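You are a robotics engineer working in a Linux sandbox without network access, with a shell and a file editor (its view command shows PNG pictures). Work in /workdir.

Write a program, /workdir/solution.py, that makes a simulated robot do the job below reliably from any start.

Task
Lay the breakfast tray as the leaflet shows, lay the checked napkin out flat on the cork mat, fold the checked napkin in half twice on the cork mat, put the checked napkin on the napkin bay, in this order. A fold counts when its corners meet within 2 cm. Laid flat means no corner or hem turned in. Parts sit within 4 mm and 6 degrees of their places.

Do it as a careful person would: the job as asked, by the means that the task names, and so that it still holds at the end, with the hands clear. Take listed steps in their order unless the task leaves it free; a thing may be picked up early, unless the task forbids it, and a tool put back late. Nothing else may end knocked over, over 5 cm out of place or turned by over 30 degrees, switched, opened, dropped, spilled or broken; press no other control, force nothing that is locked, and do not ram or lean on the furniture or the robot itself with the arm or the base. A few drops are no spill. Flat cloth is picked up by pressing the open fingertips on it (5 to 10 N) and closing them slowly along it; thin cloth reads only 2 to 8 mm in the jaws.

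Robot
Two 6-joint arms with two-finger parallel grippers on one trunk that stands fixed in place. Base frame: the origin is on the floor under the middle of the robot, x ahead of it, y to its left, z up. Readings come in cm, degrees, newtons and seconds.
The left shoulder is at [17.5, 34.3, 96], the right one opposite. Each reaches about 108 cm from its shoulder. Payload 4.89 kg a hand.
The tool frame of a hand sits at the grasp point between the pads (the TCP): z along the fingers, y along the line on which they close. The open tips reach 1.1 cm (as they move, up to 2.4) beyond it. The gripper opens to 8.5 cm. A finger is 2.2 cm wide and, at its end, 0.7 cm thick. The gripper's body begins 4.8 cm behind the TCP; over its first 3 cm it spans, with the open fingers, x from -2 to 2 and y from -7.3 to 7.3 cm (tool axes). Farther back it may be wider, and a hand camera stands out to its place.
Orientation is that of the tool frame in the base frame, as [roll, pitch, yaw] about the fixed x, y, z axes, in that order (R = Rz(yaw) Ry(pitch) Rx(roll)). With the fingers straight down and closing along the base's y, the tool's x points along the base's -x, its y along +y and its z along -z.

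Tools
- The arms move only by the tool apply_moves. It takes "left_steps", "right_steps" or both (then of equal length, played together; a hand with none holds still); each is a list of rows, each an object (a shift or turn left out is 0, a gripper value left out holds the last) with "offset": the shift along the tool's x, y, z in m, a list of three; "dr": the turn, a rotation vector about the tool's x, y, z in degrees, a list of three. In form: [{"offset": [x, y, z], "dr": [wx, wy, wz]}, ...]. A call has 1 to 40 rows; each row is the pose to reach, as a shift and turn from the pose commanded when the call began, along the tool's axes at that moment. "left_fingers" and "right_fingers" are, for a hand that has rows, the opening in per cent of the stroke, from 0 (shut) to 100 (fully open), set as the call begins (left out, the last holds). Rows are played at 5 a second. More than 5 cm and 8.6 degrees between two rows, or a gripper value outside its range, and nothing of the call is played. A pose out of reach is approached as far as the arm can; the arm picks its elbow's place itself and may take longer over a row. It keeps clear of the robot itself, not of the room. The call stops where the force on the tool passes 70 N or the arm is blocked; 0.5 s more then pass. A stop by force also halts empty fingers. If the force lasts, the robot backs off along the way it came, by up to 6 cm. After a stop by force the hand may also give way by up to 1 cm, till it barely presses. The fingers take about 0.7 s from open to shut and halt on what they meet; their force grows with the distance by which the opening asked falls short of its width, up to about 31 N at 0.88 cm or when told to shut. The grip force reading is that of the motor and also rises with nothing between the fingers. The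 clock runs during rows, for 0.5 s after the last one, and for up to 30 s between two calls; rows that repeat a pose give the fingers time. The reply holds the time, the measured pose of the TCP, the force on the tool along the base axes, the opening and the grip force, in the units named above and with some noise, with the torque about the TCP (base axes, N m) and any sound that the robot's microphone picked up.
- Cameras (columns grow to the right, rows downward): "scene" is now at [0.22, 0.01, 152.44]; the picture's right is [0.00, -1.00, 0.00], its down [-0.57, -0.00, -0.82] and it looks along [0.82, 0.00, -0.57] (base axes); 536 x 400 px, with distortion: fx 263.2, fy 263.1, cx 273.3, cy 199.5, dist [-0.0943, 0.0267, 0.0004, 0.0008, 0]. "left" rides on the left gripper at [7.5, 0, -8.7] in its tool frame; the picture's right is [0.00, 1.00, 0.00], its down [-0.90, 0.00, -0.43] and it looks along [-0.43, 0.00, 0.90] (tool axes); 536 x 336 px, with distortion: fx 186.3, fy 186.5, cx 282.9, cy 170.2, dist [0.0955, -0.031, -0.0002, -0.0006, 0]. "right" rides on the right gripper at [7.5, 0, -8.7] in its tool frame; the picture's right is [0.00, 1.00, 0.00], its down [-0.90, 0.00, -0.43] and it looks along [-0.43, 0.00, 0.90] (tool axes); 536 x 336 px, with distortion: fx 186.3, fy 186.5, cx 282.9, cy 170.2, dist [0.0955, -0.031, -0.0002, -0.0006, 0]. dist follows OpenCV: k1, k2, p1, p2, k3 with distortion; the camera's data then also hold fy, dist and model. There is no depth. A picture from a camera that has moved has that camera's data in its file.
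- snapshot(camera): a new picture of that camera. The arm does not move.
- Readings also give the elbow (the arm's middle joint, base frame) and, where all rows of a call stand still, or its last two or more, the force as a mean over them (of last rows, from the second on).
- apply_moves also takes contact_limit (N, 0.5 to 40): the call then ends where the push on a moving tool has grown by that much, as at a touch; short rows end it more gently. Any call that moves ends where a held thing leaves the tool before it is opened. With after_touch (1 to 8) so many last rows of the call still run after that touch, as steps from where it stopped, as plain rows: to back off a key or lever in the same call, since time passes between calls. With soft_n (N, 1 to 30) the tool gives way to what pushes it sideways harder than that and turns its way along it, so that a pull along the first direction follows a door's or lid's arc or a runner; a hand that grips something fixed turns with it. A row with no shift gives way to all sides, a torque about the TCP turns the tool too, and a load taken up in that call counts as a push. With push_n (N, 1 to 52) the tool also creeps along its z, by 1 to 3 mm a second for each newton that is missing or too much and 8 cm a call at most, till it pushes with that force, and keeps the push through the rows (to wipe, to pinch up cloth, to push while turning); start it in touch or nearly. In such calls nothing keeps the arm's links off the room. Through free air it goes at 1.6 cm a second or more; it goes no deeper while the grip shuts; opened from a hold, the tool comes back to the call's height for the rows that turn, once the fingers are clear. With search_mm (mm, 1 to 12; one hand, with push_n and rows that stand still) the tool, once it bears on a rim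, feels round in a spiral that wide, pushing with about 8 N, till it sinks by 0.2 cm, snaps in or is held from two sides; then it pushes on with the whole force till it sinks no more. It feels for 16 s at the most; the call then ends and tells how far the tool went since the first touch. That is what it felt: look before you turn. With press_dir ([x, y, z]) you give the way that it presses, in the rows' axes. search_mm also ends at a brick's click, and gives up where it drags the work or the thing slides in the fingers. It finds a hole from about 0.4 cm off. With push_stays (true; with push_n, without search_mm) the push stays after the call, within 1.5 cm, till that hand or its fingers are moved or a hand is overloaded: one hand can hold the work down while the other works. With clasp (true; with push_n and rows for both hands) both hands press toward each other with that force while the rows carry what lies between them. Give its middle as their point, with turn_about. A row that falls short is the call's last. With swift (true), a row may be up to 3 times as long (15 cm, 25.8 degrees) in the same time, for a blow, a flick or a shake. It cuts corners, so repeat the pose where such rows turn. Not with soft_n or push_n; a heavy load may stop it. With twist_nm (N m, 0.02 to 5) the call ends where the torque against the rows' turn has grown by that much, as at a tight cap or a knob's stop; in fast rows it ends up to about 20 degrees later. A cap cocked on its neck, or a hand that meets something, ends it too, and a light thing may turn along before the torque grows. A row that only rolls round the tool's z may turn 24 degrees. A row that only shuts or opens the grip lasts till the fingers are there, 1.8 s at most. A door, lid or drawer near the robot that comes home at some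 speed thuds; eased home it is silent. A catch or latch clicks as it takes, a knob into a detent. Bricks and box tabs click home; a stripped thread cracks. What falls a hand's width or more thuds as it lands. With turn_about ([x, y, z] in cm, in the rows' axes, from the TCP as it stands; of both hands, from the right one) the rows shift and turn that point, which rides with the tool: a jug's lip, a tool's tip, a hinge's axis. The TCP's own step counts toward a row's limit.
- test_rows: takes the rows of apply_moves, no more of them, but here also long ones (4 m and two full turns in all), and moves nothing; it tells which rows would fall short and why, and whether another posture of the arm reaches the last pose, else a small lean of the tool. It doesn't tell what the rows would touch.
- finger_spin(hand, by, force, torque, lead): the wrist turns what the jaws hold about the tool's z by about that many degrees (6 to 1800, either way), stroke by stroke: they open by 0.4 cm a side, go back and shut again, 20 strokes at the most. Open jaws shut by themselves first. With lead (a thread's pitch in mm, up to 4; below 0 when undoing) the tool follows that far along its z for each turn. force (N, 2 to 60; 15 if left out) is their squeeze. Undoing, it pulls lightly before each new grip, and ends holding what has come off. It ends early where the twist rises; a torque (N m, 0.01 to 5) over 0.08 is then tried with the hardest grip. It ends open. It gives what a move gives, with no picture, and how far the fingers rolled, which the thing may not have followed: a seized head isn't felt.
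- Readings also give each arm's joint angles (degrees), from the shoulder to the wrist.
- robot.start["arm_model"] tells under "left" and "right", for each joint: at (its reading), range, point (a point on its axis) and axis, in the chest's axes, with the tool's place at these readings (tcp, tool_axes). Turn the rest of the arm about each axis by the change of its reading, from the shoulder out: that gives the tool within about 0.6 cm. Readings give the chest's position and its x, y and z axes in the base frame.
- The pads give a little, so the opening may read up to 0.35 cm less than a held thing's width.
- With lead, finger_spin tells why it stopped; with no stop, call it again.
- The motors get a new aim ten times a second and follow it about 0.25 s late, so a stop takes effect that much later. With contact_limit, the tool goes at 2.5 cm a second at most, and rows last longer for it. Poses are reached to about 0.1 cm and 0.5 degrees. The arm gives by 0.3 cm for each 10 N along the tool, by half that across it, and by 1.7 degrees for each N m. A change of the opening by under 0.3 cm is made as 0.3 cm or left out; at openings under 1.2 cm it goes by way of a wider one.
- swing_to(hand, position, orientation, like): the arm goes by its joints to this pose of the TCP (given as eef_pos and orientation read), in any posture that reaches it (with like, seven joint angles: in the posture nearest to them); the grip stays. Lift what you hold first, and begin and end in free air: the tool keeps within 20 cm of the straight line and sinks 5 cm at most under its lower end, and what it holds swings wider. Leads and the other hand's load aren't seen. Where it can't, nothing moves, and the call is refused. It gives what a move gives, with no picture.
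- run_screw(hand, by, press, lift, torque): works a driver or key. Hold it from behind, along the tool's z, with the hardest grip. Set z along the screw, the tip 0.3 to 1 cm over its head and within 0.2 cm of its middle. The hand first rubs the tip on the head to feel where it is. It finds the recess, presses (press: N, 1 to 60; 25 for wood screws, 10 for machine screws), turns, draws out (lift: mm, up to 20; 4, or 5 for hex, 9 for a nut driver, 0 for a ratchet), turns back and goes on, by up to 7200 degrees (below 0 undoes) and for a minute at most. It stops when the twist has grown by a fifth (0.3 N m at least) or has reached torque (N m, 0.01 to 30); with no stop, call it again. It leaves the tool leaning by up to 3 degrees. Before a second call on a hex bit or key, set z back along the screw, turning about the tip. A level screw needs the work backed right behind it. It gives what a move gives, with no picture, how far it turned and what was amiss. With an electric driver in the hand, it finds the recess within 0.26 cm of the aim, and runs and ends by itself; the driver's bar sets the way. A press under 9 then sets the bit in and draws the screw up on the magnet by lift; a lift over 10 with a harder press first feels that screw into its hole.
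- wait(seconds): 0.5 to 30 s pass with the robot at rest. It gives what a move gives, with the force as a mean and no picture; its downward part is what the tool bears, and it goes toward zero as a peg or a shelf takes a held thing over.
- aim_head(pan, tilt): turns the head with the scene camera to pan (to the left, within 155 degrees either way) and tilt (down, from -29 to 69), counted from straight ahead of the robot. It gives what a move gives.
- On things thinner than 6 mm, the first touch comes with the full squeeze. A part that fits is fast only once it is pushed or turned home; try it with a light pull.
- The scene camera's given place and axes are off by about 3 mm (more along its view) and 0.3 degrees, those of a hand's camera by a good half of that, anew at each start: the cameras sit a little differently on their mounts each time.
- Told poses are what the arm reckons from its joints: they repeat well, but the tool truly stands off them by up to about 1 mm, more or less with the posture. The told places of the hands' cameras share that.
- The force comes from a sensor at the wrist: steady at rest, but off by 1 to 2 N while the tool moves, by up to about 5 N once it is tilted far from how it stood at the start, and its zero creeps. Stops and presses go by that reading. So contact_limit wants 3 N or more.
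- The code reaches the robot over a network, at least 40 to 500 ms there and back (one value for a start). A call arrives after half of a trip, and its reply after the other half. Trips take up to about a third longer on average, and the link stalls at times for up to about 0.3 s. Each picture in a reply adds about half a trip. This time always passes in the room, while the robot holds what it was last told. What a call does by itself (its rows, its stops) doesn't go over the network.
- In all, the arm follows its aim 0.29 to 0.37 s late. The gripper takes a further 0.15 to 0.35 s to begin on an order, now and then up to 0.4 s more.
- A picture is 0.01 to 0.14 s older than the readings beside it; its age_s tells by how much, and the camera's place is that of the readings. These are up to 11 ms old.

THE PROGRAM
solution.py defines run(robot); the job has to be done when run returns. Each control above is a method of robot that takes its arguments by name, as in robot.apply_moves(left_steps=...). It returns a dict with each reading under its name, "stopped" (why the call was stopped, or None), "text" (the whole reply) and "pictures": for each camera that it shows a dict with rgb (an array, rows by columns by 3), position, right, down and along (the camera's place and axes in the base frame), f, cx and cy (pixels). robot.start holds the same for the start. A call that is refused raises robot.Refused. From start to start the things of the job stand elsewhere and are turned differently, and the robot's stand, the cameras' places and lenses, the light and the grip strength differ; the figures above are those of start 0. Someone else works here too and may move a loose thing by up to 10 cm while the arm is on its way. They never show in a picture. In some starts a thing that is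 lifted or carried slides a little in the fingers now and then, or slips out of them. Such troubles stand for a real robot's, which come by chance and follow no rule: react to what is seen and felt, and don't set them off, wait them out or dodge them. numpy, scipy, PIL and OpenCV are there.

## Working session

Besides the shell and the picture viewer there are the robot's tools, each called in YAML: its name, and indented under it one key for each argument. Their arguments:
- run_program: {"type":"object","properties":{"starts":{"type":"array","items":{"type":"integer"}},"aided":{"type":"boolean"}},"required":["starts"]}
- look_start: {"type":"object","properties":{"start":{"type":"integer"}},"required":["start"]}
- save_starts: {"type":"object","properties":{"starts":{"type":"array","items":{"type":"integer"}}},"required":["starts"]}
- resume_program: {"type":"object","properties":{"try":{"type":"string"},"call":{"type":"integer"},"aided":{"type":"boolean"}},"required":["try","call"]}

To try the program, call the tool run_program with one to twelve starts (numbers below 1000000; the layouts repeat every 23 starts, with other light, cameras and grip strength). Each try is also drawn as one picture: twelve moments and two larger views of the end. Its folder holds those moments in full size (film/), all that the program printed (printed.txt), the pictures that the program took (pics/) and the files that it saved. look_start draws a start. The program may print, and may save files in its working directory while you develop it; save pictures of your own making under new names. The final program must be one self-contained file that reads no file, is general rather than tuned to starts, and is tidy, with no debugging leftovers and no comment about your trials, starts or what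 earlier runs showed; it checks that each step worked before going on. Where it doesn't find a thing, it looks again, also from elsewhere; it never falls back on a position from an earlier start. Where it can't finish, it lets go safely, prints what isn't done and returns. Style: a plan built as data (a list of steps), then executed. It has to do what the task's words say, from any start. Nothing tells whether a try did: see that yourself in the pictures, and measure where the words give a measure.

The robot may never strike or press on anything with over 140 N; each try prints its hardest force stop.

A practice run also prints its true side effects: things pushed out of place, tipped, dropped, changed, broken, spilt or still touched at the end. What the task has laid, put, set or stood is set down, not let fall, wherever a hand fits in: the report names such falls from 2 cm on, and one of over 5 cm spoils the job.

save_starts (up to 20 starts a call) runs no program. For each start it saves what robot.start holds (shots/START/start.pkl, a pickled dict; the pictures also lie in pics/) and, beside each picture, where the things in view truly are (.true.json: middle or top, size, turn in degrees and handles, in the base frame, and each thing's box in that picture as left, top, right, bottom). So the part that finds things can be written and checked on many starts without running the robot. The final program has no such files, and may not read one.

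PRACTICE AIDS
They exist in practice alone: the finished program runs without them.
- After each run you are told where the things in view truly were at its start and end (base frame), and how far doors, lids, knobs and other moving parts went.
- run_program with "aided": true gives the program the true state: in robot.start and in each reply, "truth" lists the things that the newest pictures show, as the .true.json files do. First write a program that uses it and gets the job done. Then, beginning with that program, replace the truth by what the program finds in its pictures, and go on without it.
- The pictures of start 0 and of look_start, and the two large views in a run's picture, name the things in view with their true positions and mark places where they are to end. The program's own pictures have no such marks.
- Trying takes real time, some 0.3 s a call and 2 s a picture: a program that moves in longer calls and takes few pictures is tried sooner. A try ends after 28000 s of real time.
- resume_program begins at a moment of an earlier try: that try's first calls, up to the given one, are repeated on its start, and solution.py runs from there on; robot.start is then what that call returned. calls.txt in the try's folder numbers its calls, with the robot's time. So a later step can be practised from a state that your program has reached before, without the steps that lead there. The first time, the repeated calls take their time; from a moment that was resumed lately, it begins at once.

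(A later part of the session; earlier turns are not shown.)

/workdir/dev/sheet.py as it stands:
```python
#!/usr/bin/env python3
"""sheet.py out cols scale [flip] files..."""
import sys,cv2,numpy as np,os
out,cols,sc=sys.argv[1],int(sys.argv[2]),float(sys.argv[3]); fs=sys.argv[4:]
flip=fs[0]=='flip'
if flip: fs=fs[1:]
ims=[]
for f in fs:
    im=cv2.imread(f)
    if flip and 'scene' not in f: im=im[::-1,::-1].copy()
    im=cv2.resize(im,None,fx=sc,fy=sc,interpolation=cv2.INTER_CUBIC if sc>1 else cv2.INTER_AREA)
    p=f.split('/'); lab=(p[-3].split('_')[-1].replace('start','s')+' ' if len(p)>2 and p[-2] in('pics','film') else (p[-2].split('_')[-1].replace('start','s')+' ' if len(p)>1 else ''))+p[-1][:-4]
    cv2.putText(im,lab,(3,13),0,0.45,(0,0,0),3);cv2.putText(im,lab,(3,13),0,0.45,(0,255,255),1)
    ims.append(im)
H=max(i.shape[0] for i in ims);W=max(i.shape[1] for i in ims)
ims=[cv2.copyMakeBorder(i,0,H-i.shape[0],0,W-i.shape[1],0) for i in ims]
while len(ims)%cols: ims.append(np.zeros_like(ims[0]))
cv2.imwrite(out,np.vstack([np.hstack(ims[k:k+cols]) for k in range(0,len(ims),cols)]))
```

```bash
cd /workdir/dev; cat fold.py
```

```text
# ---------------------------------------------------------------- folding the napkin

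TABLE_EDGE = -22.8      # from the mat's middle
LINE_GRIP, HEM_GRIP = 13.3, 5.5     # each hand's distance from the cloth's middle, for the first and the second fold
LEVEL_DIP, SCOOP_GAP = 10.0, 4.6
LAYER_GAPS = {2: (0.04, 0.23), 4: (0.25, 0.6)}      # what the jaws read on so many layers
SHEET, STRIP, SQUARE = np.array([[31.1, 31.1], [15.7, 31.1], [15.9, 15.7]])


def line_poses(centre, height, way=0.0, tilt=0.0, splay=0):
    """Both hands on a line across the heading way, leaning that way by tilt.

    For reach each may lean toward the other by up to splay, which keeps its two tips level; then both lean on."""
    for lean in np.arange(tilt, 50, 2.0):
        poses = {}
        for hand, inward in product(HANDS, range(splay, -1, -2)):
            outward = SIDE[hand] * unit(way + 90)
            q = tips_at(pose(np.zeros(3), way - 90 * SIDE[hand], lean * unit(way) - inward * outward), centre + LINE_GRIP * outward, height)
            if reaches(hand, q, ARM_REACH - 0.3):
                poses[hand] = q
        if len(poses) == 2:
            return poses
    raise Trouble(f"the arms do not reach the napkin at {centre.round()}")


def hem_pose(hand, spot, height, dip, way=0.0, skew=0.0):
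    """The pose for a hem that lies between the fingers; the cloth runs from them along the heading way, down by dip."""
    yaw = -90 * SIDE[hand]
    for d in dip + np.arange(50.0) * np.sign(33 - dip):
        r = Rot.from_euler("ZYZ", [way, d, skew], degrees=True).as_matrix() @ axes(pose(np.zeros(3), yaw, (90, 0)))
        q = posed(np.r_[spot, TABLE_Z + height] - tip_reach(0) * r[:, 2], r, yaw + way)
        if reaches(hand, q):
            return q
    raise Trouble(f"the {hand} arm does not reach the napkin at {np.round(spot)}")


def both_at_hem(centre, height, dip, way=0.0):
    return {h: hem_pose(h, centre + SIDE[h] * HEM_GRIP * unit(way + 90), height, dip, way, -12 * SIDE[h]) for h in HANDS}


def left_at_hem(spot, height, dip, way=0.0):
    return {"left": hem_pose("left", spot, height, dip, way, -way)}


def noses(grip, edge, back, height, dip=LEVEL_DIP, gap=SCOOP_GAP):
    """A grip's poses, with the foremost corner of each lower fingertip that far back from the edge and that high."""
    poses = grip(edge - [back + 1, 0], height + 1, dip)
    for q in poses.values():
        r = axes(q)
        nose = r @ [1.1 * np.sign(r[0, 0]), -gap / 2 * np.sign(r[2, 1]), tip_reach(gap)]
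        q[[0, 2]] = edge[0] - back - nose[0], TABLE_Z + height - nose[2]
    return poses


def way_under(grip, edge):
    """A grip's way from above the table's edge to in front of it, the lower fingers below the top."""
    return [grip(edge, 15, 55)] + [noses(grip, edge, *p) for p in ((3.5, 5, 30), (3.5, -1, 18), (2.8, -2.9))]


class Folding(ClothWork):
    """A single layer is pinched off the mat. Several layers are taken by their faces where they overhang the table's edge."""

    def edge_at(self, y, room):
        """The place on the table's edge that is nearest to y, but no farther than room from the mat's middle."""
        table = self.table
        return np.array([table.edge, np.clip(y, table.mat[1] - room, table.mat[1] + room)])

    def feel_edge(self):
        """Finds the face of the table's edge by touch."""
        body = self.body
        self.table.edge = self.table.mat[0] + TABLE_EDGE
        edge = self.edge_at(20, 18)
        way = way_under(left_at_hem, edge) + [noses(left_at_hem, edge, 1.3, -2.0)]
        self.alone("left", way[0]["left"], SCOOP_GAP)
        body.move(together(way), rest=1)
        touched = body.go(noses(left_at_hem, edge, -1.2, -2.0), step=0.15, contact_limit=3.5)
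        self.table.edge += body.at("left")[0] - way[-1]["left"][0] - 1.3
        rep(f"at face {self.table.edge:.2f} {bool(touched)}", [])
        body.move(together(way[-2::-1]))
        if not touched:
            raise Trouble("the table's edge is not to be felt")

    def see_as(self, size, near, short_by=0.0):
        """A view of the napkin; it has to lie as a rectangle of that size, less what may overhang."""
        for again in (False, True):
            near = self.survey().middle if again else near
            view = self.look("left", near, 12 + size.max(), 0, 0.14 * SHEET.prod() / size.prod())
            if view.area > 0.6 * size.prod():
                quad = view.quad()
                excess = quad.sides - np.tile(size[::-1], 2)
                rep(f"SEE {misfit(self.body)} {view.area:.0f} {view.grain():.1f} {excess.round(1)} {quad.short.round(1)} {quad.tips[1].round(1)} {quad.tips[2].round(1)}", [])
                if excess.max() < 1.6 and (excess + [0, short_by, 0, short_by]).min() > -1.6 and quad.short.max() < 2.4 + short_by:
                    return view
        raise Undone("the napkin does not lie as it should")

    def take_line(self, middle, way):
        """Pinches the cloth at two points of the line of checks that runs through middle, across the heading way."""
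        body, empty = self.body, HANDS
        body.raise_to(HANDS, TABLE_Z + 11)
        body.move({h: within_reach(h, moved(q, [-4, 10 * SIDE[h], 0])) for h, q in line_poses(middle, 11, way).items()})
        for push in (PINCH_PUSH, 9.5, 9.5):
            body.move({h: line_poses(middle, 6, way, splay=24)[h] for h in empty}, {h: STROKE for h in empty}, rest=2)
            poses = {}
            for h in empty:
                spot = middle + SIDE[h] * (LINE_GRIP - 1) * unit(way + 90)
                shift = ClothView(body.snap(h), self.table.mat, spot, 12, 0.07).on_line(spot, way, 4) - spot
                log("line", spot, shift)
                poses[h] = moved(line_poses(middle, 0, way, splay=24)[h], shift)
            self.pinch(poses, push=push)
            empty = [h for h in HANDS if not self.holds(h)]
            if not empty:
                return
        raise Trouble("the fingers do not catch the cloth")

    def fold_once(self):
        """Lifts the napkin by its middle line, hangs it in front of the table, and draws it back on over the edge."""
        body, view = self.body, self.see_as(SHEET, self.table.mat - [4, 2])
        way, edge, hang = view.grain(), self.edge_at(-8, 4), (NAPKIN - PINCH_GAP) / 2
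        middle, front = view.on_line(view.on_line(view.middle, way, 12), way + 90, 12), edge - [4.2, 0]
        self.take_line(middle, way)
        body.move(together([line_poses(middle, z, way, splay=24) for z in (3, 9)] + [
            line_poses(middle + s * (front - middle), hang + z, way * (1 - s)) for s, z in ((0.1, 1), (0.4, 3), (0.7, 3), (1, 3))]), step=3)
        body.move(line_poses(front, hang - 6), step=3, rest=2)
        self.check_grip()
        body.move(together([line_poses(edge + [s, 0], z, 0, tilt) for s, z, tilt in
                            ((1.3, hang - 7, -10), (8.3, 3, -25), (hang + 2.8, 1.0, -35))]), step=2, rest=1)
        rep("laid")
        body.stay(HANDS, 2.2, rows=4)
        body.go({h: within_reach(h, moved(body.at(h), [4, 0, 5.5])) for h in HANDS}, step=1.8)
        self.table.napkin = edge + [10, 0]

    def slide(self, start, legs):
        """Presses on the napkin with the open fingers and moves it as a whole; a leg is (place, turn)."""
        body = self.body
        q = tips_at(pose(np.zeros(3)), start)
        shifts = [np.r_[place - start, 0, turn, 0, 0] for place, turn in legs]
        hand = next((h for h in HANDS if all(reaches(h, moved(q + shift, 7 * UP)) for shift in [0] + shifts)), None)
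        if hand is None:
            raise Undone("no hand reaches the napkin to slide it")
        self.alone(hand, moved(q, 7 * UP), STROKE)
        body.move({hand: moved(q, -0.8 * UP)}, step=2, rest=1)
        body.stay([hand], rows=4, push_n=5)
        body.move({hand: [body.at(hand) + shift for shift in shifts]}, step=1.2, rest=1, push_n=5)
        body.move({hand: moved(body.at(hand), 6 * UP)})

    def turn_strip(self):
        """Slides the strip round, so that one of its ends points to the table's edge."""
        view = self.see_as(STRIP, self.table.napkin)
        rep("STRIP", [])
        start, end = view.quad().middle, self.edge_at(0, 12) + [NAPKIN / 2 + 2, 0]
        self.slide(start, [(np.array([end[0], start[1]]), 0), (end, -90 - view.grain())])
        self.table.napkin = end

    def overhang(self, size, edge, over):
        """Slides the near hem that far over the edge; returns where its middle would be if it did not droop, and its heading."""
        goal, depth = edge - [over, 0], size[0]
        for slid in range(5):
            view = self.see_as(size, self.table.napkin, 3.0 + over)
            quad, way = view.quad(), view.grain()
            if not slid and abs(quad.sides[1::2].mean() - size[0]) < 1.0:
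                depth = (size[0] + quad.sides[1::2].mean()) / 2
            hem = quad.tips[[0, 3]].mean(0) - depth * unit(way)
            log("hem", hem - goal, way, depth)
            if abs(hem[0] - goal[0]) + size[1] / 2 * abs(unit(way)[1]) < 0.4 + 0.1 * slid and abs(hem[1] - goal[1]) < 2:
                return hem, way
            self.slide(hem + 7 * unit(way), [(goal + [7, 0] + 0.15 * unit(heading(goal - hem)), -way)])
            self.table.napkin = goal + [size[0] / 2, 0]
        raise Undone("the napkin does not slide to the table's edge")

    def take_hem(self, grip, edge, layers):
        """Scoops the drooping hem up with the lower fingers of a grip, and shuts them on all its layers."""
        body, way = self.body, way_under(grip, edge)
        hands, (least, most) = list(way[0]), LAYER_GAPS[layers]
        scoop = [noses(grip, edge, *p) for p in ((0.35, -2.9), (0.35, -1.8), (0.6, -1.2), (0.8, -0.2), (0.3, -0.1))]
        body.move(together(way), {h: SCOOP_GAP for h in hands}, rest=1)
        body.move(together(scoop), step=0.5, rest=1)
        rep("scooped", hands)
        body.move(noses(grip, edge, 0.3, 0.5, gap=0), {h: 0 for h in hands}, step=0.3, rest=2)
        body.stay(hands, 0, rows=3)
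        shots("taken", hands)
        if not all(least < body.gap(h) < most for h in hands):
            body.move(scoop[-1], {h: SCOOP_GAP for h in hands}, step=0.3, rest=2)
            body.move(together(way[-2::-1]), step=2)
            raise Trouble(f"the fingers do not hold {layers} layers")

    def hem_corner(self, hand, near):
        """Where the near hem and the side of the cloth meet, on that hand's side."""
        view = ClothView(self.body.snap(hand), self.table.mat, near, 11.0, 0.07, 0.2)
        x, y = ((view.outline(view.cloth) - near) * [1, SIDE[hand]]).T if view.area else np.zeros((2, 0))
        hem = x[(x < 4.5) & (y < -2) & (y > -6.5)]
        side = y[(np.abs(x - np.median(hem) - 3) < 1.5) & (y > -4)] if len(hem) else []
        if not len(side):
            raise Trouble("the napkin's lower hem is not to be seen")
        return near + [np.median(hem), SIDE[hand] * np.median(side)]

    def fold_again(self):
        """Takes the strip's near end, draws the other end onto the mat over the edge, and brings the first back over it."""
        body, edge = self.body, self.edge_at(0, 12)
        hem, askew = self.overhang(STRIP[::-1], edge, 2.0)
        edge[1] = hem[1]

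        def follow(points, step, origin=edge, way=0.0):
            body.move(together([both_at_hem(origin + s * unit(way), z, dip, way) for s, z, dip in points]), step=step, rest=2)
            self.check_grip()

        ready = both_at_hem(edge, 15, 55)
        body.move({"left": ready["left"], "right": moved(ready["right"], [0, -14, 0])})
        self.take_hem(both_at_hem, edge, 2)
        depth = np.mean([(body.at(h)[:3] + tip_reach(0) * axes(body.at(h))[:, 2])[0] for h in HANDS]) - hem[0]
        follow([(0, 4, 25), (1, 14, 60), (0, 27, 90), (-4, 31, 90), (-4, 23, 90)], 3.5)
        follow([(3, 22, 90), (12, 19, 90), (22.5, 17, 90), (21.5, 12.5, 80), (15.5, 7.5, 60)], 2.3)
        left, right = (self.hem_corner(h, edge + [4.5, SIDE[h] * STRIP[0] / 2]) for h in HANDS)
        rep(f"B {left.round(2)} {right.round(2)} depth {depth:.2f}", [])
        way, lower = heading(left - right) - 90, (left + right) / 2
        follow([(4, 3.5, 45), (0, 1.6, 35)], 1.5, lower + depth * unit(way), way - askew)
        rep("laid")
        self.let_go(HANDS, 1.8)
        self.table.napkin = lower + [NAPKIN / 4, 0]

    def carry_to_bay(self):
        """The left hand takes the four corners together, hangs the napkin by them and lays it along its diagonal."""
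        body, bay, edge = self.body, self.table.on_tray(BAY), self.edge_at(min(-4, self.table.mat[1] + 8), 12)
        rep("SQUARE", [])
        edge[1] = self.overhang(SQUARE, edge, 2.3)[0][1] + SQUARE[1] / 2 - 2.0
        self.take_hem(left_at_hem, edge, 4)
        end, out = bay + (SQUARE / 2 - 2.0) * [-1, 1] + [0.6, 0], unit(-45)
        hanging = [(edge, 4, 25, -20), (edge + [5, -3], 14, 60, -45), (edge + [10, -2], 22.5, 85, -45), (end + 20 * out, 22.5, 85, -45)]
        laying = [(end + 16 * out, 15, 75, -45), (end + 7 * out, 6, 58, -35), (end, 2.0, 62, -20)]
        body.move(together([left_at_hem(*p) for p in hanging]), step=2.5, rest=3)
        self.check_grip(["left"])
        body.move(together([left_at_hem(*p) for p in laying]), step=2, rest=1)
        self.let_go(["left"], 1.8)

    def check_bay(self):
        view = self.look_in_bay()
        quad = view.quad() if view.area > 0.8 * SQUARE.prod() else None
        rep(f"END {misfit(self.body)} {view.area:.0f} {quad and quad.sides.round(1)} {quad and (quad.middle - self.table.on_tray(BAY)).round(1)}", [])
        if quad is None or abs(np.median(quad.sides) - SQUARE.mean()) > 2 or length(quad.middle - self.table.on_tray(BAY)) > 3.5:
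            raise Undone("the napkin does not lie folded in the bay")
```

```bash
cd /workdir/dev; cat tray.py
```

```text
# ---------------------------------------------------------------- laying the tray

HOVER_Z, JAW_ROOM, SURE = 86.5, 1.8, 0.42


def hovering(q):
    return np.r_[q[:2], HOVER_Z, q[3:]]


def holding(part, stance, spin, tilt):
    """The left hand's pose round a part: spun about the part's axis, and tilted from it."""
    height, width, depth = part.grip
    r = tilts(stance) @ axes(pose(np.zeros(3), spin, tilt * unit(spin)))
    place = placed(stance, height * UP[None])[0] + (depth - tip_reach(width)) * r[:, 2]
    return posed(place, r, radial("left", place))


class TrayWork:
    """The left hand's work with the crockery."""

    def __init__(self, body, table):
        self.body, self.table = body, table
        self.load = None    # the part in the fingers, its points in the tool's frame, and the pose at which it was taken
        self.disturbed = False

    def travel(self, q):
        """Goes to a pose that is above all the crockery."""
        self.body.raise_to(["left"], HOVER_Z)
        self.body.move({"left": q}, {"left": STROKE}, rest=2)

    def view(self, target, distance, yaw):
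        """A picture of the target from the heading yaw, or from nearer to the arm's side if it does not reach round."""
        yaws = np.linspace(yaw, radial("left", target), 8)
        poses = [view_pose("left", np.r_[target[:2], WELL_TOP], distance, y) for y in yaws]
        self.travel(next((q for q in poses if reaches("left", q) and q[2] > HOVER_Z - 2), poses[-1]))
        return self.body.snap("left")

    def look_round(self):
        """Finds the tray and the mat roughly with the head's camera."""
        body = self.body
        body.park()
        for pan, tilt in ((0, 42), (20, 35), (-20, 35), (0, 55)):
            body.call("aim_head", pan=pan, tilt=tilt)
            pic = body.snap("scene")
            tray, mat = (find_board(pic, size, [85, 5], np.array([25, 55]), 0.5, yaws)
                         for size, yaws in ((TRAY_SIZE, range(-24, 25, 4)), (MAT_SIZE, [0])))
            if tray is not None and mat is not None:
                return tray, mat
        raise Trouble("the breakfast tray and the cork mat are not to be seen")

    def find_boards(self):
        """Finds the tray and the mat with the hand's camera; what is laid goes along if the tray has moved."""
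        table = self.table
        for afresh in (table.tray is None, True):
            tray, mat = self.look_round() if afresh else (table.tray, table.mat)
            pic = self.view(tray[:2] - [4, 5], 45, 0)
            tray = find_board(pic, TRAY_SIZE, tray, 8, 0.25, tray[2] + np.arange(-8, 8.1, 1))
            mat = find_board(pic, MAT_SIZE, mat, 4, 0.25) if table.mat is None else table.mat
            if tray is not None and mat is not None:
                break
        else:
            raise Trouble("the hand's camera does not find the tray and the mat")
        log("boards", tray, mat)
        if table.tray is None or length((tray - table.tray) * [1, 1, 0.3]) > 0.7:
            table.mat = mat[:2]
            table.move_tray(tray)

    def sight_well(self, pic, name):
        """A point on a well's axis, and its weight: the middle of its rim or of the part in it; None if not seen."""
        table = self.table
        for part, place in table.laid.items():
            if place == name:
                score, stance = find_part(pic, part, table.seat(name), 1.6)
                return (stance[:3] + part.middle if score > SURE else None), 0.4
        return find_well(pic, table.on_tray(WELLS[name]), WELLS[name][2]), 1.0

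    def measure_wells(self):
        """Sights the wells from several sides; solves for the tray's place and for how the camera sits on the hand."""
        body, table = self.body, self.table
        middle, sightings = table.on_tray(np.mean(list(WELLS.values()), 0)), []
        for distance, turn in ((30, 0), (21, -50), (21, 50), (21, 0)):
            pic = self.view(middle, distance, radial("left", middle) + turn)
            r = axes(body.at("left"))
            for name, well in WELLS.items():
                seen, weight = self.sight_well(pic, name)
                if seen is not None:
                    ray = seen - pic.pos
                    onto = np.eye(3) - np.outer(ray, UP) / ray[2]
                    sightings.append((well, seen, onto @ np.hstack([r, np.cross(r.T, ray).T]), weight * 20 / length(ray)))
        if len(sightings) < 3:
            table.tray = None
            raise Trouble("the tray's wells are not to be seen")
        loose = np.repeat([0.17, np.radians(0.2)], 3) * (0.2 if body.mount_error["left"].any() else 1)

        def misfit(x):
            off = [((seen + effect @ x[:6])[:2] - table.on_tray(well, table.tray + x[6:])) * weight
                   for well, seen, effect, weight in sightings]
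            return np.r_[np.ravel(off) / 0.05, x[:6] / loose, x[6:] / [0.5, 0.5, 1.0]]

        fit = optimize.least_squares(misfit, np.zeros(9), loss="soft_l1")
        body.mount_error["left"] += fit.x[:6]
        table.move_tray(table.tray + fit.x[6:])
        log("mount", body.mount_error["left"][:3], np.degrees(body.mount_error["left"][3:]), len(sightings), "rms", np.std(fit.fun[:-9]) * 0.05, "tray", table.tray)

    def find_tray(self):
        self.find_boards()
        self.measure_wells()
        self.take_stock([part for part in PARTS if part not in self.table.stances])

    def take_stock(self, parts):
        """Looks for parts on and beside the tray, from other sides too if one of them is not seen."""
        table = self.table
        area, best = table.tray[:2] + [-3, 14], {part: (0.3, None) for part in parts}
        for shift, distance, yaw in (([-1, 9], 38, 0), ([11, 9], 26, -30), ([-7, 9], 26, 30), ([3, -8], 34, 0), ([-8, 16], 36, -20)):
            missing = [part for part in parts if best[part][0] < SURE + 0.06]
            if not missing:
                break
            pic = self.view(area + shift, distance, yaw)
            for part, toppled in product(missing, (False, True)):
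                if best[part][0] < SURE + 0.06:
                    found = [find_part(pic, part, stance, (22, 30)) for stance in likely_stances(part, area, toppled)[toppled:]]
                    best[part] = max(found + [best[part]], key=lambda f: f[0])
        for part, (score, stance) in best.items():
            log("  stock", part.name, score, stance)
            table.stances.pop(part, None)
            if stance is not None:
                table.stances[part] = stance

    def examine(self, part, seat):
        """Looks at a part from three sides, for it may stand on anything or lie on its side."""
        stances = self.table.stances
        spot = placed(stances.pop(part), part.middle[None])[0]
        pics = [self.view(spot, 21 + part.middle[2], radial("left", spot) + turn) for turn in (0, -65, 65)]
        score, stance = find_stance(pics, part, spot, seat)
        if score > 0.3:
            stances[part] = stance

    def grips(self, part, seat, base):
        """Poses to take the part and to set it down upright, as clear of the other things as may be."""
        table, gap = self.table, part.grip[1] + JAW_ROOM

        def best(stance, tilt):
            options = [(-np.inf, None)]
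            for spin in range(0, 360, 10):
                q = holding(part, stance, radial("left", stance) + spin, tilt)
                if reaches("left", q) and reaches("left", hovering(q)):
                    points = hand_points(q, gap)
                    room = min(1.5, table.clearance(points, (part, base)), 5 * (points[:, 2].min() - TRAY_FLOOR),
                               table.tray[0] + TRAY_SIZE[0] / 2 + 2 - points[:, 0].max())
                    level = abs(axes(q)[2, 1])
                    options.append((room - abs(q[3] - radial("left", q)) / 150 - (length(q[4:]) / 30) ** 2 / 2 - 6 * level, q))
            return max(options, key=lambda o: o[0])

        most = 40 if is_upright(table.stances[part]) else 64
        pairs = [(best(table.stances[part], tilt), best(seat, tilt), tilt) for tilt in range(-most * (most > 40), most + 1, 4)]
        take, put, _ = max(pairs, key=lambda p: p[0][0] + p[1][0] - abs(p[2]) / 50)
        if take[1] is None or put[1] is None:
            raise Trouble(f"the {part.name} is out of reach")
        log("  grips", take[1], take[0], put[1], put[0])
        return take[1], put[1]

    def approach(self, part, seat, base):
        """Brings the hand over the part, and follows the part if it has been moved; returns the poses of grips."""
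        table = self.table
        for again in range(5):
            if part not in table.stances:
                self.take_stock([part])
            if part in table.stances and (again or self.disturbed or not is_upright(table.stances[part])):
                self.examine(part, seat)
            if part in table.stances:
                take, put = self.grips(part, seat, base)
                self.travel(hovering(take))
                pic, expected = self.body.snap("left"), table.stances.pop(part)
                for thing, stance in table.stances.items():
                    score, seen = (0, stance) if thing in table.laid else find_part(pic, thing, stance, 11)
                    if score > SURE and length(seen - stance) > 1:
                        table.stances[thing] = seen
                score, seen = find_part(pic, part, expected, 11)
                log("  hover", part.name, score, seen)
                if score > 0.3:
                    table.stances[part] = seen
                    if length(seen - expected) < 0.8:
                        return moved(take, (seen - expected)[:3]), put
        raise Trouble(f"the {part.name} is not to be found")

    def pick(self, part, take):
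        """Takes the part; returns how far it sits off the planned place in the fingers, in the tool's frame."""
        body, stance = self.body, self.table.stances[part]
        body.move({"left": moved(hovering(take), -2 * UP)}, {"left": part.grip[1] + JAW_ROOM}, rest=3)
        if body.go({"left": take}, step=0.5, rest=1, contact_limit=5):
            raise Trouble(f"the fingers met something on the way to the {part.name}")
        score, seen = find_part(body.snap("left"), part, stance, 2)
        log("  between", score, seen - stance)
        if score < 0.22 or length(seen - stance) > 0.8:
            raise Trouble(f"the {part.name} is not between the fingers")
        body.stay(["left"], 0, rows=5)
        rep("gripped", ["left"])
        if abs(body.gap("left") - part.grip[1]) > 0.7:
            raise Trouble(f"the {part.name} is not in the grip")
        q, stance = body.at("left"), stance + 0.3 * (seen - stance)
        self.load = part, (placed(stance, part.cloud) - q[:3]) @ axes(q), q
        return ((stance - self.table.stances.pop(part))[:3] - (q - take)[:3]) @ axes(q) * [1, 0, 1]

    def carry(self, put):
        """Brings the load over a pose; it goes round the other parts, and no higher than it takes to clear the rims."""
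        body, table = self.body, self.table
        (part, cloud, _), share = self.load, np.linspace(0, 1, 21)[:, None]
        straight = body.at("left") + share * (put - body.at("left"))
        shapes = np.array([np.vstack([q[:3] + cloud[::3] @ axes(q).T, hand_points(q, part.grip[1])]) for q in straight])
        aside, options = np.r_[unit(heading(put - straight[0]) + 90), 0], []
        for bow, wave in product(range(-10, 11, 2), (-3, 0, 3)):
            bend = (bow * np.sin(np.pi * share) + wave * np.sin(2 * np.pi * share)) * aside
            points = shapes + bend[:, None]
            below = np.where(points[..., 0] < table.tray[0] + TRAY_SIZE[0] / 2 + 1.5, TRAY_RIM, HOVER_Z)
            for middle, radius, top in table.things():
                below = np.maximum(below, top * (length(points[..., :2] - middle) < radius + 0.7))
            lift = ndimage.maximum_filter1d((below + 1.1 - points[..., 2]).max(1), 3)
            way = straight + np.pad(bend + lift[:, None] * UP, ((0, 0), (0, 3)))
            options.append((length(np.diff(way[:, :3], axis=0)).sum() + 5 * lift.mean(), way))
        way = next((way for _, way in sorted(options, key=lambda o: o[0]) if all(reaches("left", q) for q in way[5:-5])), None)
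        if way is None:
            raise Trouble(f"there is no way for the {part.name}")
        log("  way", way[::4, :3].ravel())
        body.move({"left": np.vstack([way[:1], way])}, step=2.6, rest=1)
        rep("carried", ["left"])
        if abs(body.gap("left") - part.grip[1]) > 0.7:
            raise Trouble(f"the {part.name} has slipped in the fingers")

    def set_down(self, put):
        """Lowers the load till it touches, and lets go; tells whether it touched at the expected height."""
        body, (part, *_) = self.body, self.load
        touched = body.go({"left": moved(put, -1.2 * UP)}, step=0.2, contact_limit=3.5)
        body.stay(["left"], rows=2)
        high = body.at("left")[2] - put[2]
        rep(f"touched {high:.2f}", ["left"])
        body.stay(["left"], part.grip[1] + JAW_ROOM, rows=5)
        self.load = None
        return bool(touched) and abs(high) < 0.22

    def sits(self, part, seat, pic=None):
        """Whether the part is in its seat; it is looked at from all sides unless the picture leaves no doubt."""
        stances = self.table.stances
        score, stances[part] = find_part(pic, part, seat, 3) if pic else (0, seat)
        log("  sits", part.name, score, stances[part] - seat, self.body.T.get(part.name, {}).get("centre"), self.body.T.get(part.name, {}).get("tilt"))
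        if score < SURE or length(stances[part] - seat) > 0.25:
            stances[part] = seat
            self.examine(part, seat)
        if part not in stances:
            return False
        off = placed(stances[part], part.middle[None])[0] - part.middle - seat[:3]
        return length(off[:2]) < 0.8 and abs(off[2]) < (0.8 if part is EGG else 0.4) and is_upright(stances[part])

    def lay(self, part, place):
        body, table = self.body, self.table
        if self.disturbed:
            self.find_tray()
        seat = table.seat(place)
        take, put = self.approach(part, seat, place)
        put = moved(put, -axes(put) @ self.pick(part, take))
        self.carry(put)
        home = self.set_down(put)
        self.travel(np.r_[put[:2], max(HOVER_Z, seat[2] + 2 * part.middle[2] + 4), put[3:]])
        if not self.sits(part, seat, body.snap("left") if home else None):
            raise Trouble(f"the {part.name} does not sit in its place")
        table.laid[part] = place
        self.disturbed = length((table.stances[part] - seat)[:2]) > 0.3

    def set_free(self):
        """After a mishap: puts a part that is still held back where it was taken, and opens the fingers."""
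        body = self.body
        if self.load and abs(body.gap("left") - self.load[0].grip[1]) < 0.3 and "left the tool" not in (body.last["stopped"] or ""):
            self.carry(self.load[2])
            self.set_down(self.load[2])
        self.load, self.disturbed = None, True
        body.stay(["left"], min(STROKE, body.gap("left") + JAW_ROOM), rows=5)
```

```bash
cd /workdir/dev; cat see.py; cat sm.sh lg.sh rel.py pk.py
```

```text
# ---------------------------------------------------------------- seeing the trays and the crockery

TRAY_SIZE, TRAY_FLOOR, TRAY_RIM, WELL_TOP = (38.0, 21.0), 74.6, 75.8, 75.0
MAT_SIZE = (2 * MAT_HALF, 2 * MAT_HALF)
CROCKERY_FLOOR, BAY, BAY_HALF = 74.4, np.array([-8.4, 0.0]), 10.3

# The wells of the breakfast tray: place from the tray's middle, and radius.
WELLS = {"far left": (14.25, 4.77, 2.52), "far right": (14.62, -5.25, 1.63),
         "near left": (5.63, 4.98, 2.05), "near right": (6.05, -5.02, 2.55)}

# Ranges of redness, yellowness and brightness (see Picture.tint).
COLOURS = {"green": [(-0.55, -0.1), (-0.15, 0.6), (-1.2, 0.0)],
           "white": [(0.10, 0.27), (-0.28, -0.05), (-0.3, 1.5)],
           "red": [(0.62, 1.4), (-0.15, 0.3), (-1.0, 0.8)],
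           "marmalade": [(0.6, 1.4), (0.3, 1.8), (-2.0, -0.2)],
           "pale blue": [(-0.15, 0.06), (-0.31, -0.13), (-1.5, 0.8)],
           "shell": [(0.39, 0.56), (0.07, 0.27), (-0.5, 0.6)]}


@dataclass(eq=False)
class Part:
    """A round thing. Rings are (height over its foot, radius)."""
    name: str
    outline: list           # rings that span its silhouette
    rims: list              # rings that show as edges from above
    patches: list           # rings with their colour
    grip: tuple             # where it is held: height, width, and depth between the fingers
    contrast: float = 0.4   # of its edges in a picture
    rest: float = 0.0       # height of its foot over the serving tray's floor
    seat: float = 0.0       # height of the foot of what sits in it
    doubt: float = 0.003    # how much better a tilted fit has to be than an upright one

    @cached_property
    def cloud(self):
        return np.vstack([circle(r, z) for z, r in self.outline])

    @cached_property
    def middle(self):
        return self.cloud[:, 2].max() / 2 * UP


EGG_RINGS = [(2.08 - (2.05 if a < 90 else 3.47) * unit(a)[0], 2.16 * unit(a)[1]) for a in range(18, 181, 9)]
GLASS = Part("juice glass", [(0, 2.25), (7.37, 2.72)], [(7.37, 2.72)],
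             [(1.8, 1.2, "green"), (4.5, 1.2, "green")], (7.0, 5.5, 2.0), contrast=0.2)
SALT = Part("salt shaker", [(0, 1.54), (5.76, 1.18), (6.4, 0.6)], [],
            [(1, 0.9, "white"), (2.5, 0.9, "white")], (4.4, 2.6, 0.8))
POT = Part("marmalade pot", [(0, 2.38), (4.15, 2.41), (4.3, 2.2)], [(4.2, 1.97)],
           [(4.3, 2.18, "red"), (3.8, 0.9, "marmalade")], (3.3, 4.8, 1.2), seat=3.78)
CUP = Part("egg cup", [(0, 1.83), (3.77, 2.36)], [(3.77, 2.36), (3.8, 1.92)],
           [(3.8, 2.15, "pale blue"), (3.5, 1.1, "pale blue")], (3.7, 4.6, 1.5), seat=2.5)
LID = Part("marmalade pot lid", [(0, 1.8), (0.62, 2.48), (0.8, 2.48), (2.9, 0.55)], [(2.9, 0.5)],
           [(0.9, 1.9, "red"), (1.2, 1.0, "red"), (2.4, 0.3, "red")], (2.3, 1.6, 0.6))
EGG = Part("boiled egg", EGG_RINGS, [], [(2.3, 1.5, "shell"), (3.8, 0.7, "shell")], (2.2, 4.25, 0.5),
           rest=0.3, doubt=0.045)
PARTS = (SALT, GLASS, CUP, POT, EGG, LID)


def standing(spot, z):
    """A stance is [x, y, z of the foot, tilt about x, tilt about y]; this is an upright one."""
    return np.r_[spot[:2], z, 0, 0]


def is_upright(stance):
    return length(stance[3:]) < 5


def tilts(stances):
    """The rotation matrices of stances."""
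    flat = stances.reshape(-1, 5)
    return Rot.from_rotvec(np.c_[flat[:, 3:], 0 * flat[:, 0]], degrees=True).as_matrix().reshape(*stances.shape[:-1], 3, 3)


def placed(stances, points):
    """Where a part's own points are in these stances."""
    return stances[..., None, :3] + points @ np.swapaxes(tilts(stances), -1, -2)


def shifts(half, step):
    """Level changes of a stance that fill a rectangle."""
    return np.pad(grid(half, step), ((0, 0), (0, 0), (0, 2)))


def find_board(pic, size, around, within, step, yaws=(0.0,)):
    """The middle and the turn of a wooden or cork rectangle on the green table, or None."""
    half, found = np.array(size) / 2, []

    def total(layer, grown):
        box = 2 * np.round((half + grown) / step).astype(int) + 1
        return ndimage.uniform_filter(layer, box, mode="constant") * box.prod()

    def band(layer, inner, outer):
        return (total(layer, outer) - total(layer, inner)) / (total(np.ones_like(layer), outer) - total(np.ones_like(layer), inner)).max()

    for yaw in yaws:
        places = np.r_[around[:2], TABLE_Z + 0.3] + grid(half + within + 3, step) @ Rot.from_euler("z", -yaw, degrees=True).as_matrix()
        pixels = pic.project(places)
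        red, yellow, _ = np.moveaxis(pic.sample(pic.tint, pixels), -1, 0)
        warm = ramp(red, 0.15, 0.28) * ramp(yellow, -0.5, -0.3) * pic.shows(pixels)
        green = ramp(np.hypot(red, yellow), 0.22, 0.12) * pic.shows(pixels)
        score = band(warm - green, -2, 0) + band(green - warm, 0, 2) + band(warm - green, -half.min(), 0)
        found.append((score.max(), places[np.unravel_index(np.argmax(score), score.shape)][:2], yaw))
    score, middle, yaw = max(found, key=lambda f: f[0])
    return np.r_[middle, yaw] if score > 1.5 else None


def find_well(pic, near, radius):
    """The middle of an empty well's rim, or None."""
    rays = circle(1.0)
    middle = np.r_[near[:2], WELL_TOP]
    for slack in (1.0, 0.6):
        points = middle + rays[:, None] * (radius + np.arange(slack, -slack, -0.03))[:, None]
        pixels = pic.project(points)
        slope = length(ndimage.gaussian_filter1d(pic.sample(pic.log, pixels), 1.5, axis=1, order=1))
        edges = (slope == ndimage.maximum_filter1d(slope, 5, axis=1)) & (slope > 0.45 * slope.max(1, keepdims=True))
        edges[:, :2] = False
        rim = points[np.arange(len(rays)), edges.argmax(1), :2][pic.shows(pixels).all(1) & edges.any(1)]
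        if len(rim) < 36:
            return None
        fit = optimize.least_squares(lambda c: length(rim - c[:2]) - c[2], np.r_[middle[:2], radius], loss="cauchy", f_scale=0.06)
        middle[:2] = fit.x[:2]
    return middle if np.median(np.abs(fit.fun)) < 0.08 and abs(fit.x[2] - radius) < 0.2 else None


def colour_match(pic, part, stances):
    """How well the picture has the part's colours in each of these stances (0 to 1)."""
    pixels = pic.project(placed(stances, np.vstack([circle(radius, z, 10) for z, radius, _ in part.patches])))
    low, high = np.repeat([COLOURS[colour] for *_, colour in part.patches], 10, 0).transpose(2, 0, 1)
    tint = pic.sample(pic.tint, pixels)
    match = ramp(np.maximum(low - tint, tint - high).max(-1), 0.06, 0.0) * pic.shows(pixels)
    return match.reshape(*match.shape[:-1], -1, 10).mean(-1).prod(-1) ** (1 / len(part.patches))


def contour(pic, part, stance):
    """The part's own points that show as edges, and the edges' normals in the picture."""
    def pixels(points):
        return pic.project(placed(stance, points))

    hull = part.cloud[cv2.convexHull(pixels(part.cloud).astype(np.float32), returnPoints=False).ravel()]
    points, normals = [], []
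    for loop in [hull] + [circle(r, z) for z, r in part.rims]:
        loop = np.vstack([loop, loop[:1]])
        run = np.r_[0, np.cumsum(length(np.diff(pixels(loop), axis=0)))]
        count = 48 if np.ptp(loop[:, 0]) > 2 else 12
        loop = np.stack([np.interp(np.linspace(0, run[-1], count, endpoint=False), run, c) for c in loop.T], -1)
        along = pixels(np.roll(loop, 1, 0)) - pixels(np.roll(loop, -1, 0))
        points.append(loop)
        normals.append(along[:, ::-1] * [1, -1] / (length(along)[:, None] + 1e-9))
    return np.vstack(points), np.vstack(normals)


def match(pic, part, near, stances, blur=0.0):
    """How well the part's edges and colours show in each of the stances, which are like the one called near (0 to 1)."""
    points, normals = contour(pic, part, near)
    pixels = pic.project(placed(stances, points))
    normals *= max(1.0, blur * pic.K[0, 0] / length(near[:3] - pic.pos))
    step = length(pic.sample(pic.log, pixels + normals) - pic.sample(pic.log, pixels - normals))
    shown = pic.shows(pixels)
    edges = (step / (step + part.contrast) * shown).sum(-1) / np.maximum(shown.sum(-1), 0.8 * len(points))
    return edges * colour_match(pic, part, stances) ** 0.5


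def find_part(pic, part, around, within):
    """The best stance that differs from around by a level shift: (score, stance)."""
    stances, found = around + shifts(within, 0.4), [(0.0, around)]
    colour = colour_match(pic, part, stances)
    labels, count = ndimage.label(ndimage.binary_dilation(colour > max(0.3, 0.6 * colour.max())))
    for label in 1 + np.argsort(-ndimage.maximum(colour, labels, np.arange(1, count + 1)))[:6] if count else ():
        blob = stances[labels == label]
        coarse = match(pic, part, blob.mean(0), blob, 0.25)
        for stance in blob[np.argsort(-coarse)[:3]]:
            for half, step in ((0.56, 0.08), (0.1, 0.02)):
                tries = stance + shifts(half, step).reshape(-1, 5)
                score = match(pic, part, stance, tries)
                stance = tries[np.argmax(score)]
            found.append((score.max(), stance))
    return max(found, key=lambda f: f[0])


def likely_stances(part, spot, toppled):
    """How the part may stand, or lie on its side, about a spot."""
    stances = [standing(spot, CROCKERY_FLOOR + part.rest)]
    for way in np.arange(0, 360, 30)[:12 * toppled]:
        stances.append(np.r_[spot[:2] - part.middle[2] * unit(way), CROCKERY_FLOOR + part.cloud[:, 0].max(), 90 * unit(way + 90)])
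    return stances


def fit_stance(pics, part, stance, tilt):
    """Varies place, height and (by about that much) tilt till the part fits all the pictures best: (score, stance)."""
    rng, spread = np.random.default_rng(0), np.diag([0.5, 0.5, 0.5, tilt, tilt]) ** 2
    for blur in (0.25, 0.2, 0.2, 0.15, 0.15, 0.1, 0.1, 0, 0, 0, 0, 0):
        changes = np.vstack([np.zeros(5), rng.multivariate_normal(np.zeros(5), spread, 400)])
        tries = stance + changes
        tries[:, :3] += (tilts(stance) - tilts(tries)) @ part.middle
        score = np.mean([match(pic, part, stance, tries, blur) for pic in pics], 0)
        best = np.argsort(-score)[:25]
        stance, spread = tries[best[:8]].mean(0), 0.15 * spread + changes[best].T @ changes[best] / len(best)
    return score.max(), stance


def find_stance(pics, part, spot, seat):
    """The part's stance near a spot, on a tray or as high as its seat, from pictures of several sides: (score, stance)."""
    level = [likely_stances(part, spot, False)[0], standing(spot, seat[2])]
    guesses = [max((find_part(pic, part, stance, 4) for stance in level), key=lambda f: f[0])[1] for pic in pics]
    upright = max((fit_stance(pics, part, guess, 0) for guess in guesses), key=lambda f: f[0])
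    lying = sorted((find_part(pics[0], part, s, 4) for s in likely_stances(part, spot, True)[1:]), key=lambda f: -f[0])
    fits = [fit_stance(pics, part, guess, 9) for guess in guesses + [upright[1]] + [stance for _, stance in lying[:3]]]
    tilted = max((f for f in fits if length(f[1][3:]) < 120), key=lambda f: f[0], default=upright)
    log("  stance", part.name, upright[0], upright[1], tilted[0], tilted[1], _B[0].T.get(part.name, {}).get("centre"), _B[0].T.get(part.name, {}).get("tilt"))
    return upright if is_upright(tilted[1]) or tilted[0] < upright[0] + part.doubt else tilted
#!/bin/bash
# sm.sh run pattern starts... : filtered log
r=$1; p=$2; shift; shift
for s in "$@"; do echo "== $s"; grep -E "$p" /workdir/runs/${r}_start$s/log.txt | sed -E 's/ F\[[^]]*\]//g; s/np\.float64\(([^)]*)\)/\1/g; s/,-?[0-9.]+,-?[0-9.]+,-?[0-9.]+\] g/] g/g; s/, /,/g' | cut -c1-${W:-200}; done
#!/bin/bash
# lg.sh rundir : compact log
sed -E 's/ F\[[^]]*\]//g; s/,-?[0-9.]+,-?[0-9.]+,-?[0-9.]+\] g/] g/g' /workdir/runs/$1/log.txt | cut -c1-${2:-300}
"""rel.py run starts...: corners relative to their mean at the tagged lines"""
import sys,re,json,numpy as np
for s in sys.argv[2:]:
    out=[]
    for l in open(f'/workdir/runs/{sys.argv[1]}_start{s}/log.txt'):
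        m=re.match(r'\[\S+ c(\d+)\] (variant.*|DONE lay the napkin|STRIP|SQUARE|END|IRONED)',l)
        if not m: continue
        if m.group(2).startswith('variant'): out.append(m.group(2)[8:]); continue
        c=np.array(json.loads(re.findall(r'\[\[.*\]\]',l)[-1])); tag=m.group(2)
        f=lambda v:','.join(f'{x:.1f}' for x in v)
        if tag.startswith('DONE'): out.append(f'FLAT c{m.group(1)} z '+f(c[np.argsort(c[:,0]),2]-74))
        elif tag=='STRIP':
            c=c[np.argsort(c[:,1])]; out.append('STRIP '+' '.join(f(c[k,:2]-c[k+1,:2])+' z'+f(c[k:k+2,2]-74) for k in (0,2)))
        else:
            d=c[:,None]-c[None]; out.append(f'\n   {tag} {np.linalg.norm(d[...,:2],axis=-1).max():.1f}/{np.linalg.norm(d,axis=-1).max():.1f} '+' | '.join(f(x) for x in c-np.r_[c.mean(0)[:2],c[:,2].min()]))
    print(s,*out)
"""pk.py out cols scale run:tagregex ... : hand pictures by tag / negative index"""
import sys,json,glob,re,subprocess
fs=[]
for a in sys.argv[4:]:
    d,pat=a.split(':'); d='/workdir/runs/'+d
    T=json.load(open(d+'/truths.json')); P=sorted(glob.glob(d+'/pics/*.png'))
    P=P[-len(T):] if len(P)>=len(T) else P
    if re.match(r'^[-0-9,]+$',pat): fs+=[P[int(i)] for i in pat.split(',')]
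    elif pat[0]=='c' and pat[1].isdigit(): fs+=[p for p,t in zip(P,T) if t['n'] in map(int,pat[1:].split(','))]
    else: fs+=[p for p,t in zip(P,T) if re.search(pat,t.get('tag','')+' '+t['cam'])]
subprocess.run(['python3','/workdir/dev/sheet.py',*sys.argv[1:4],'flip',*fs])
```

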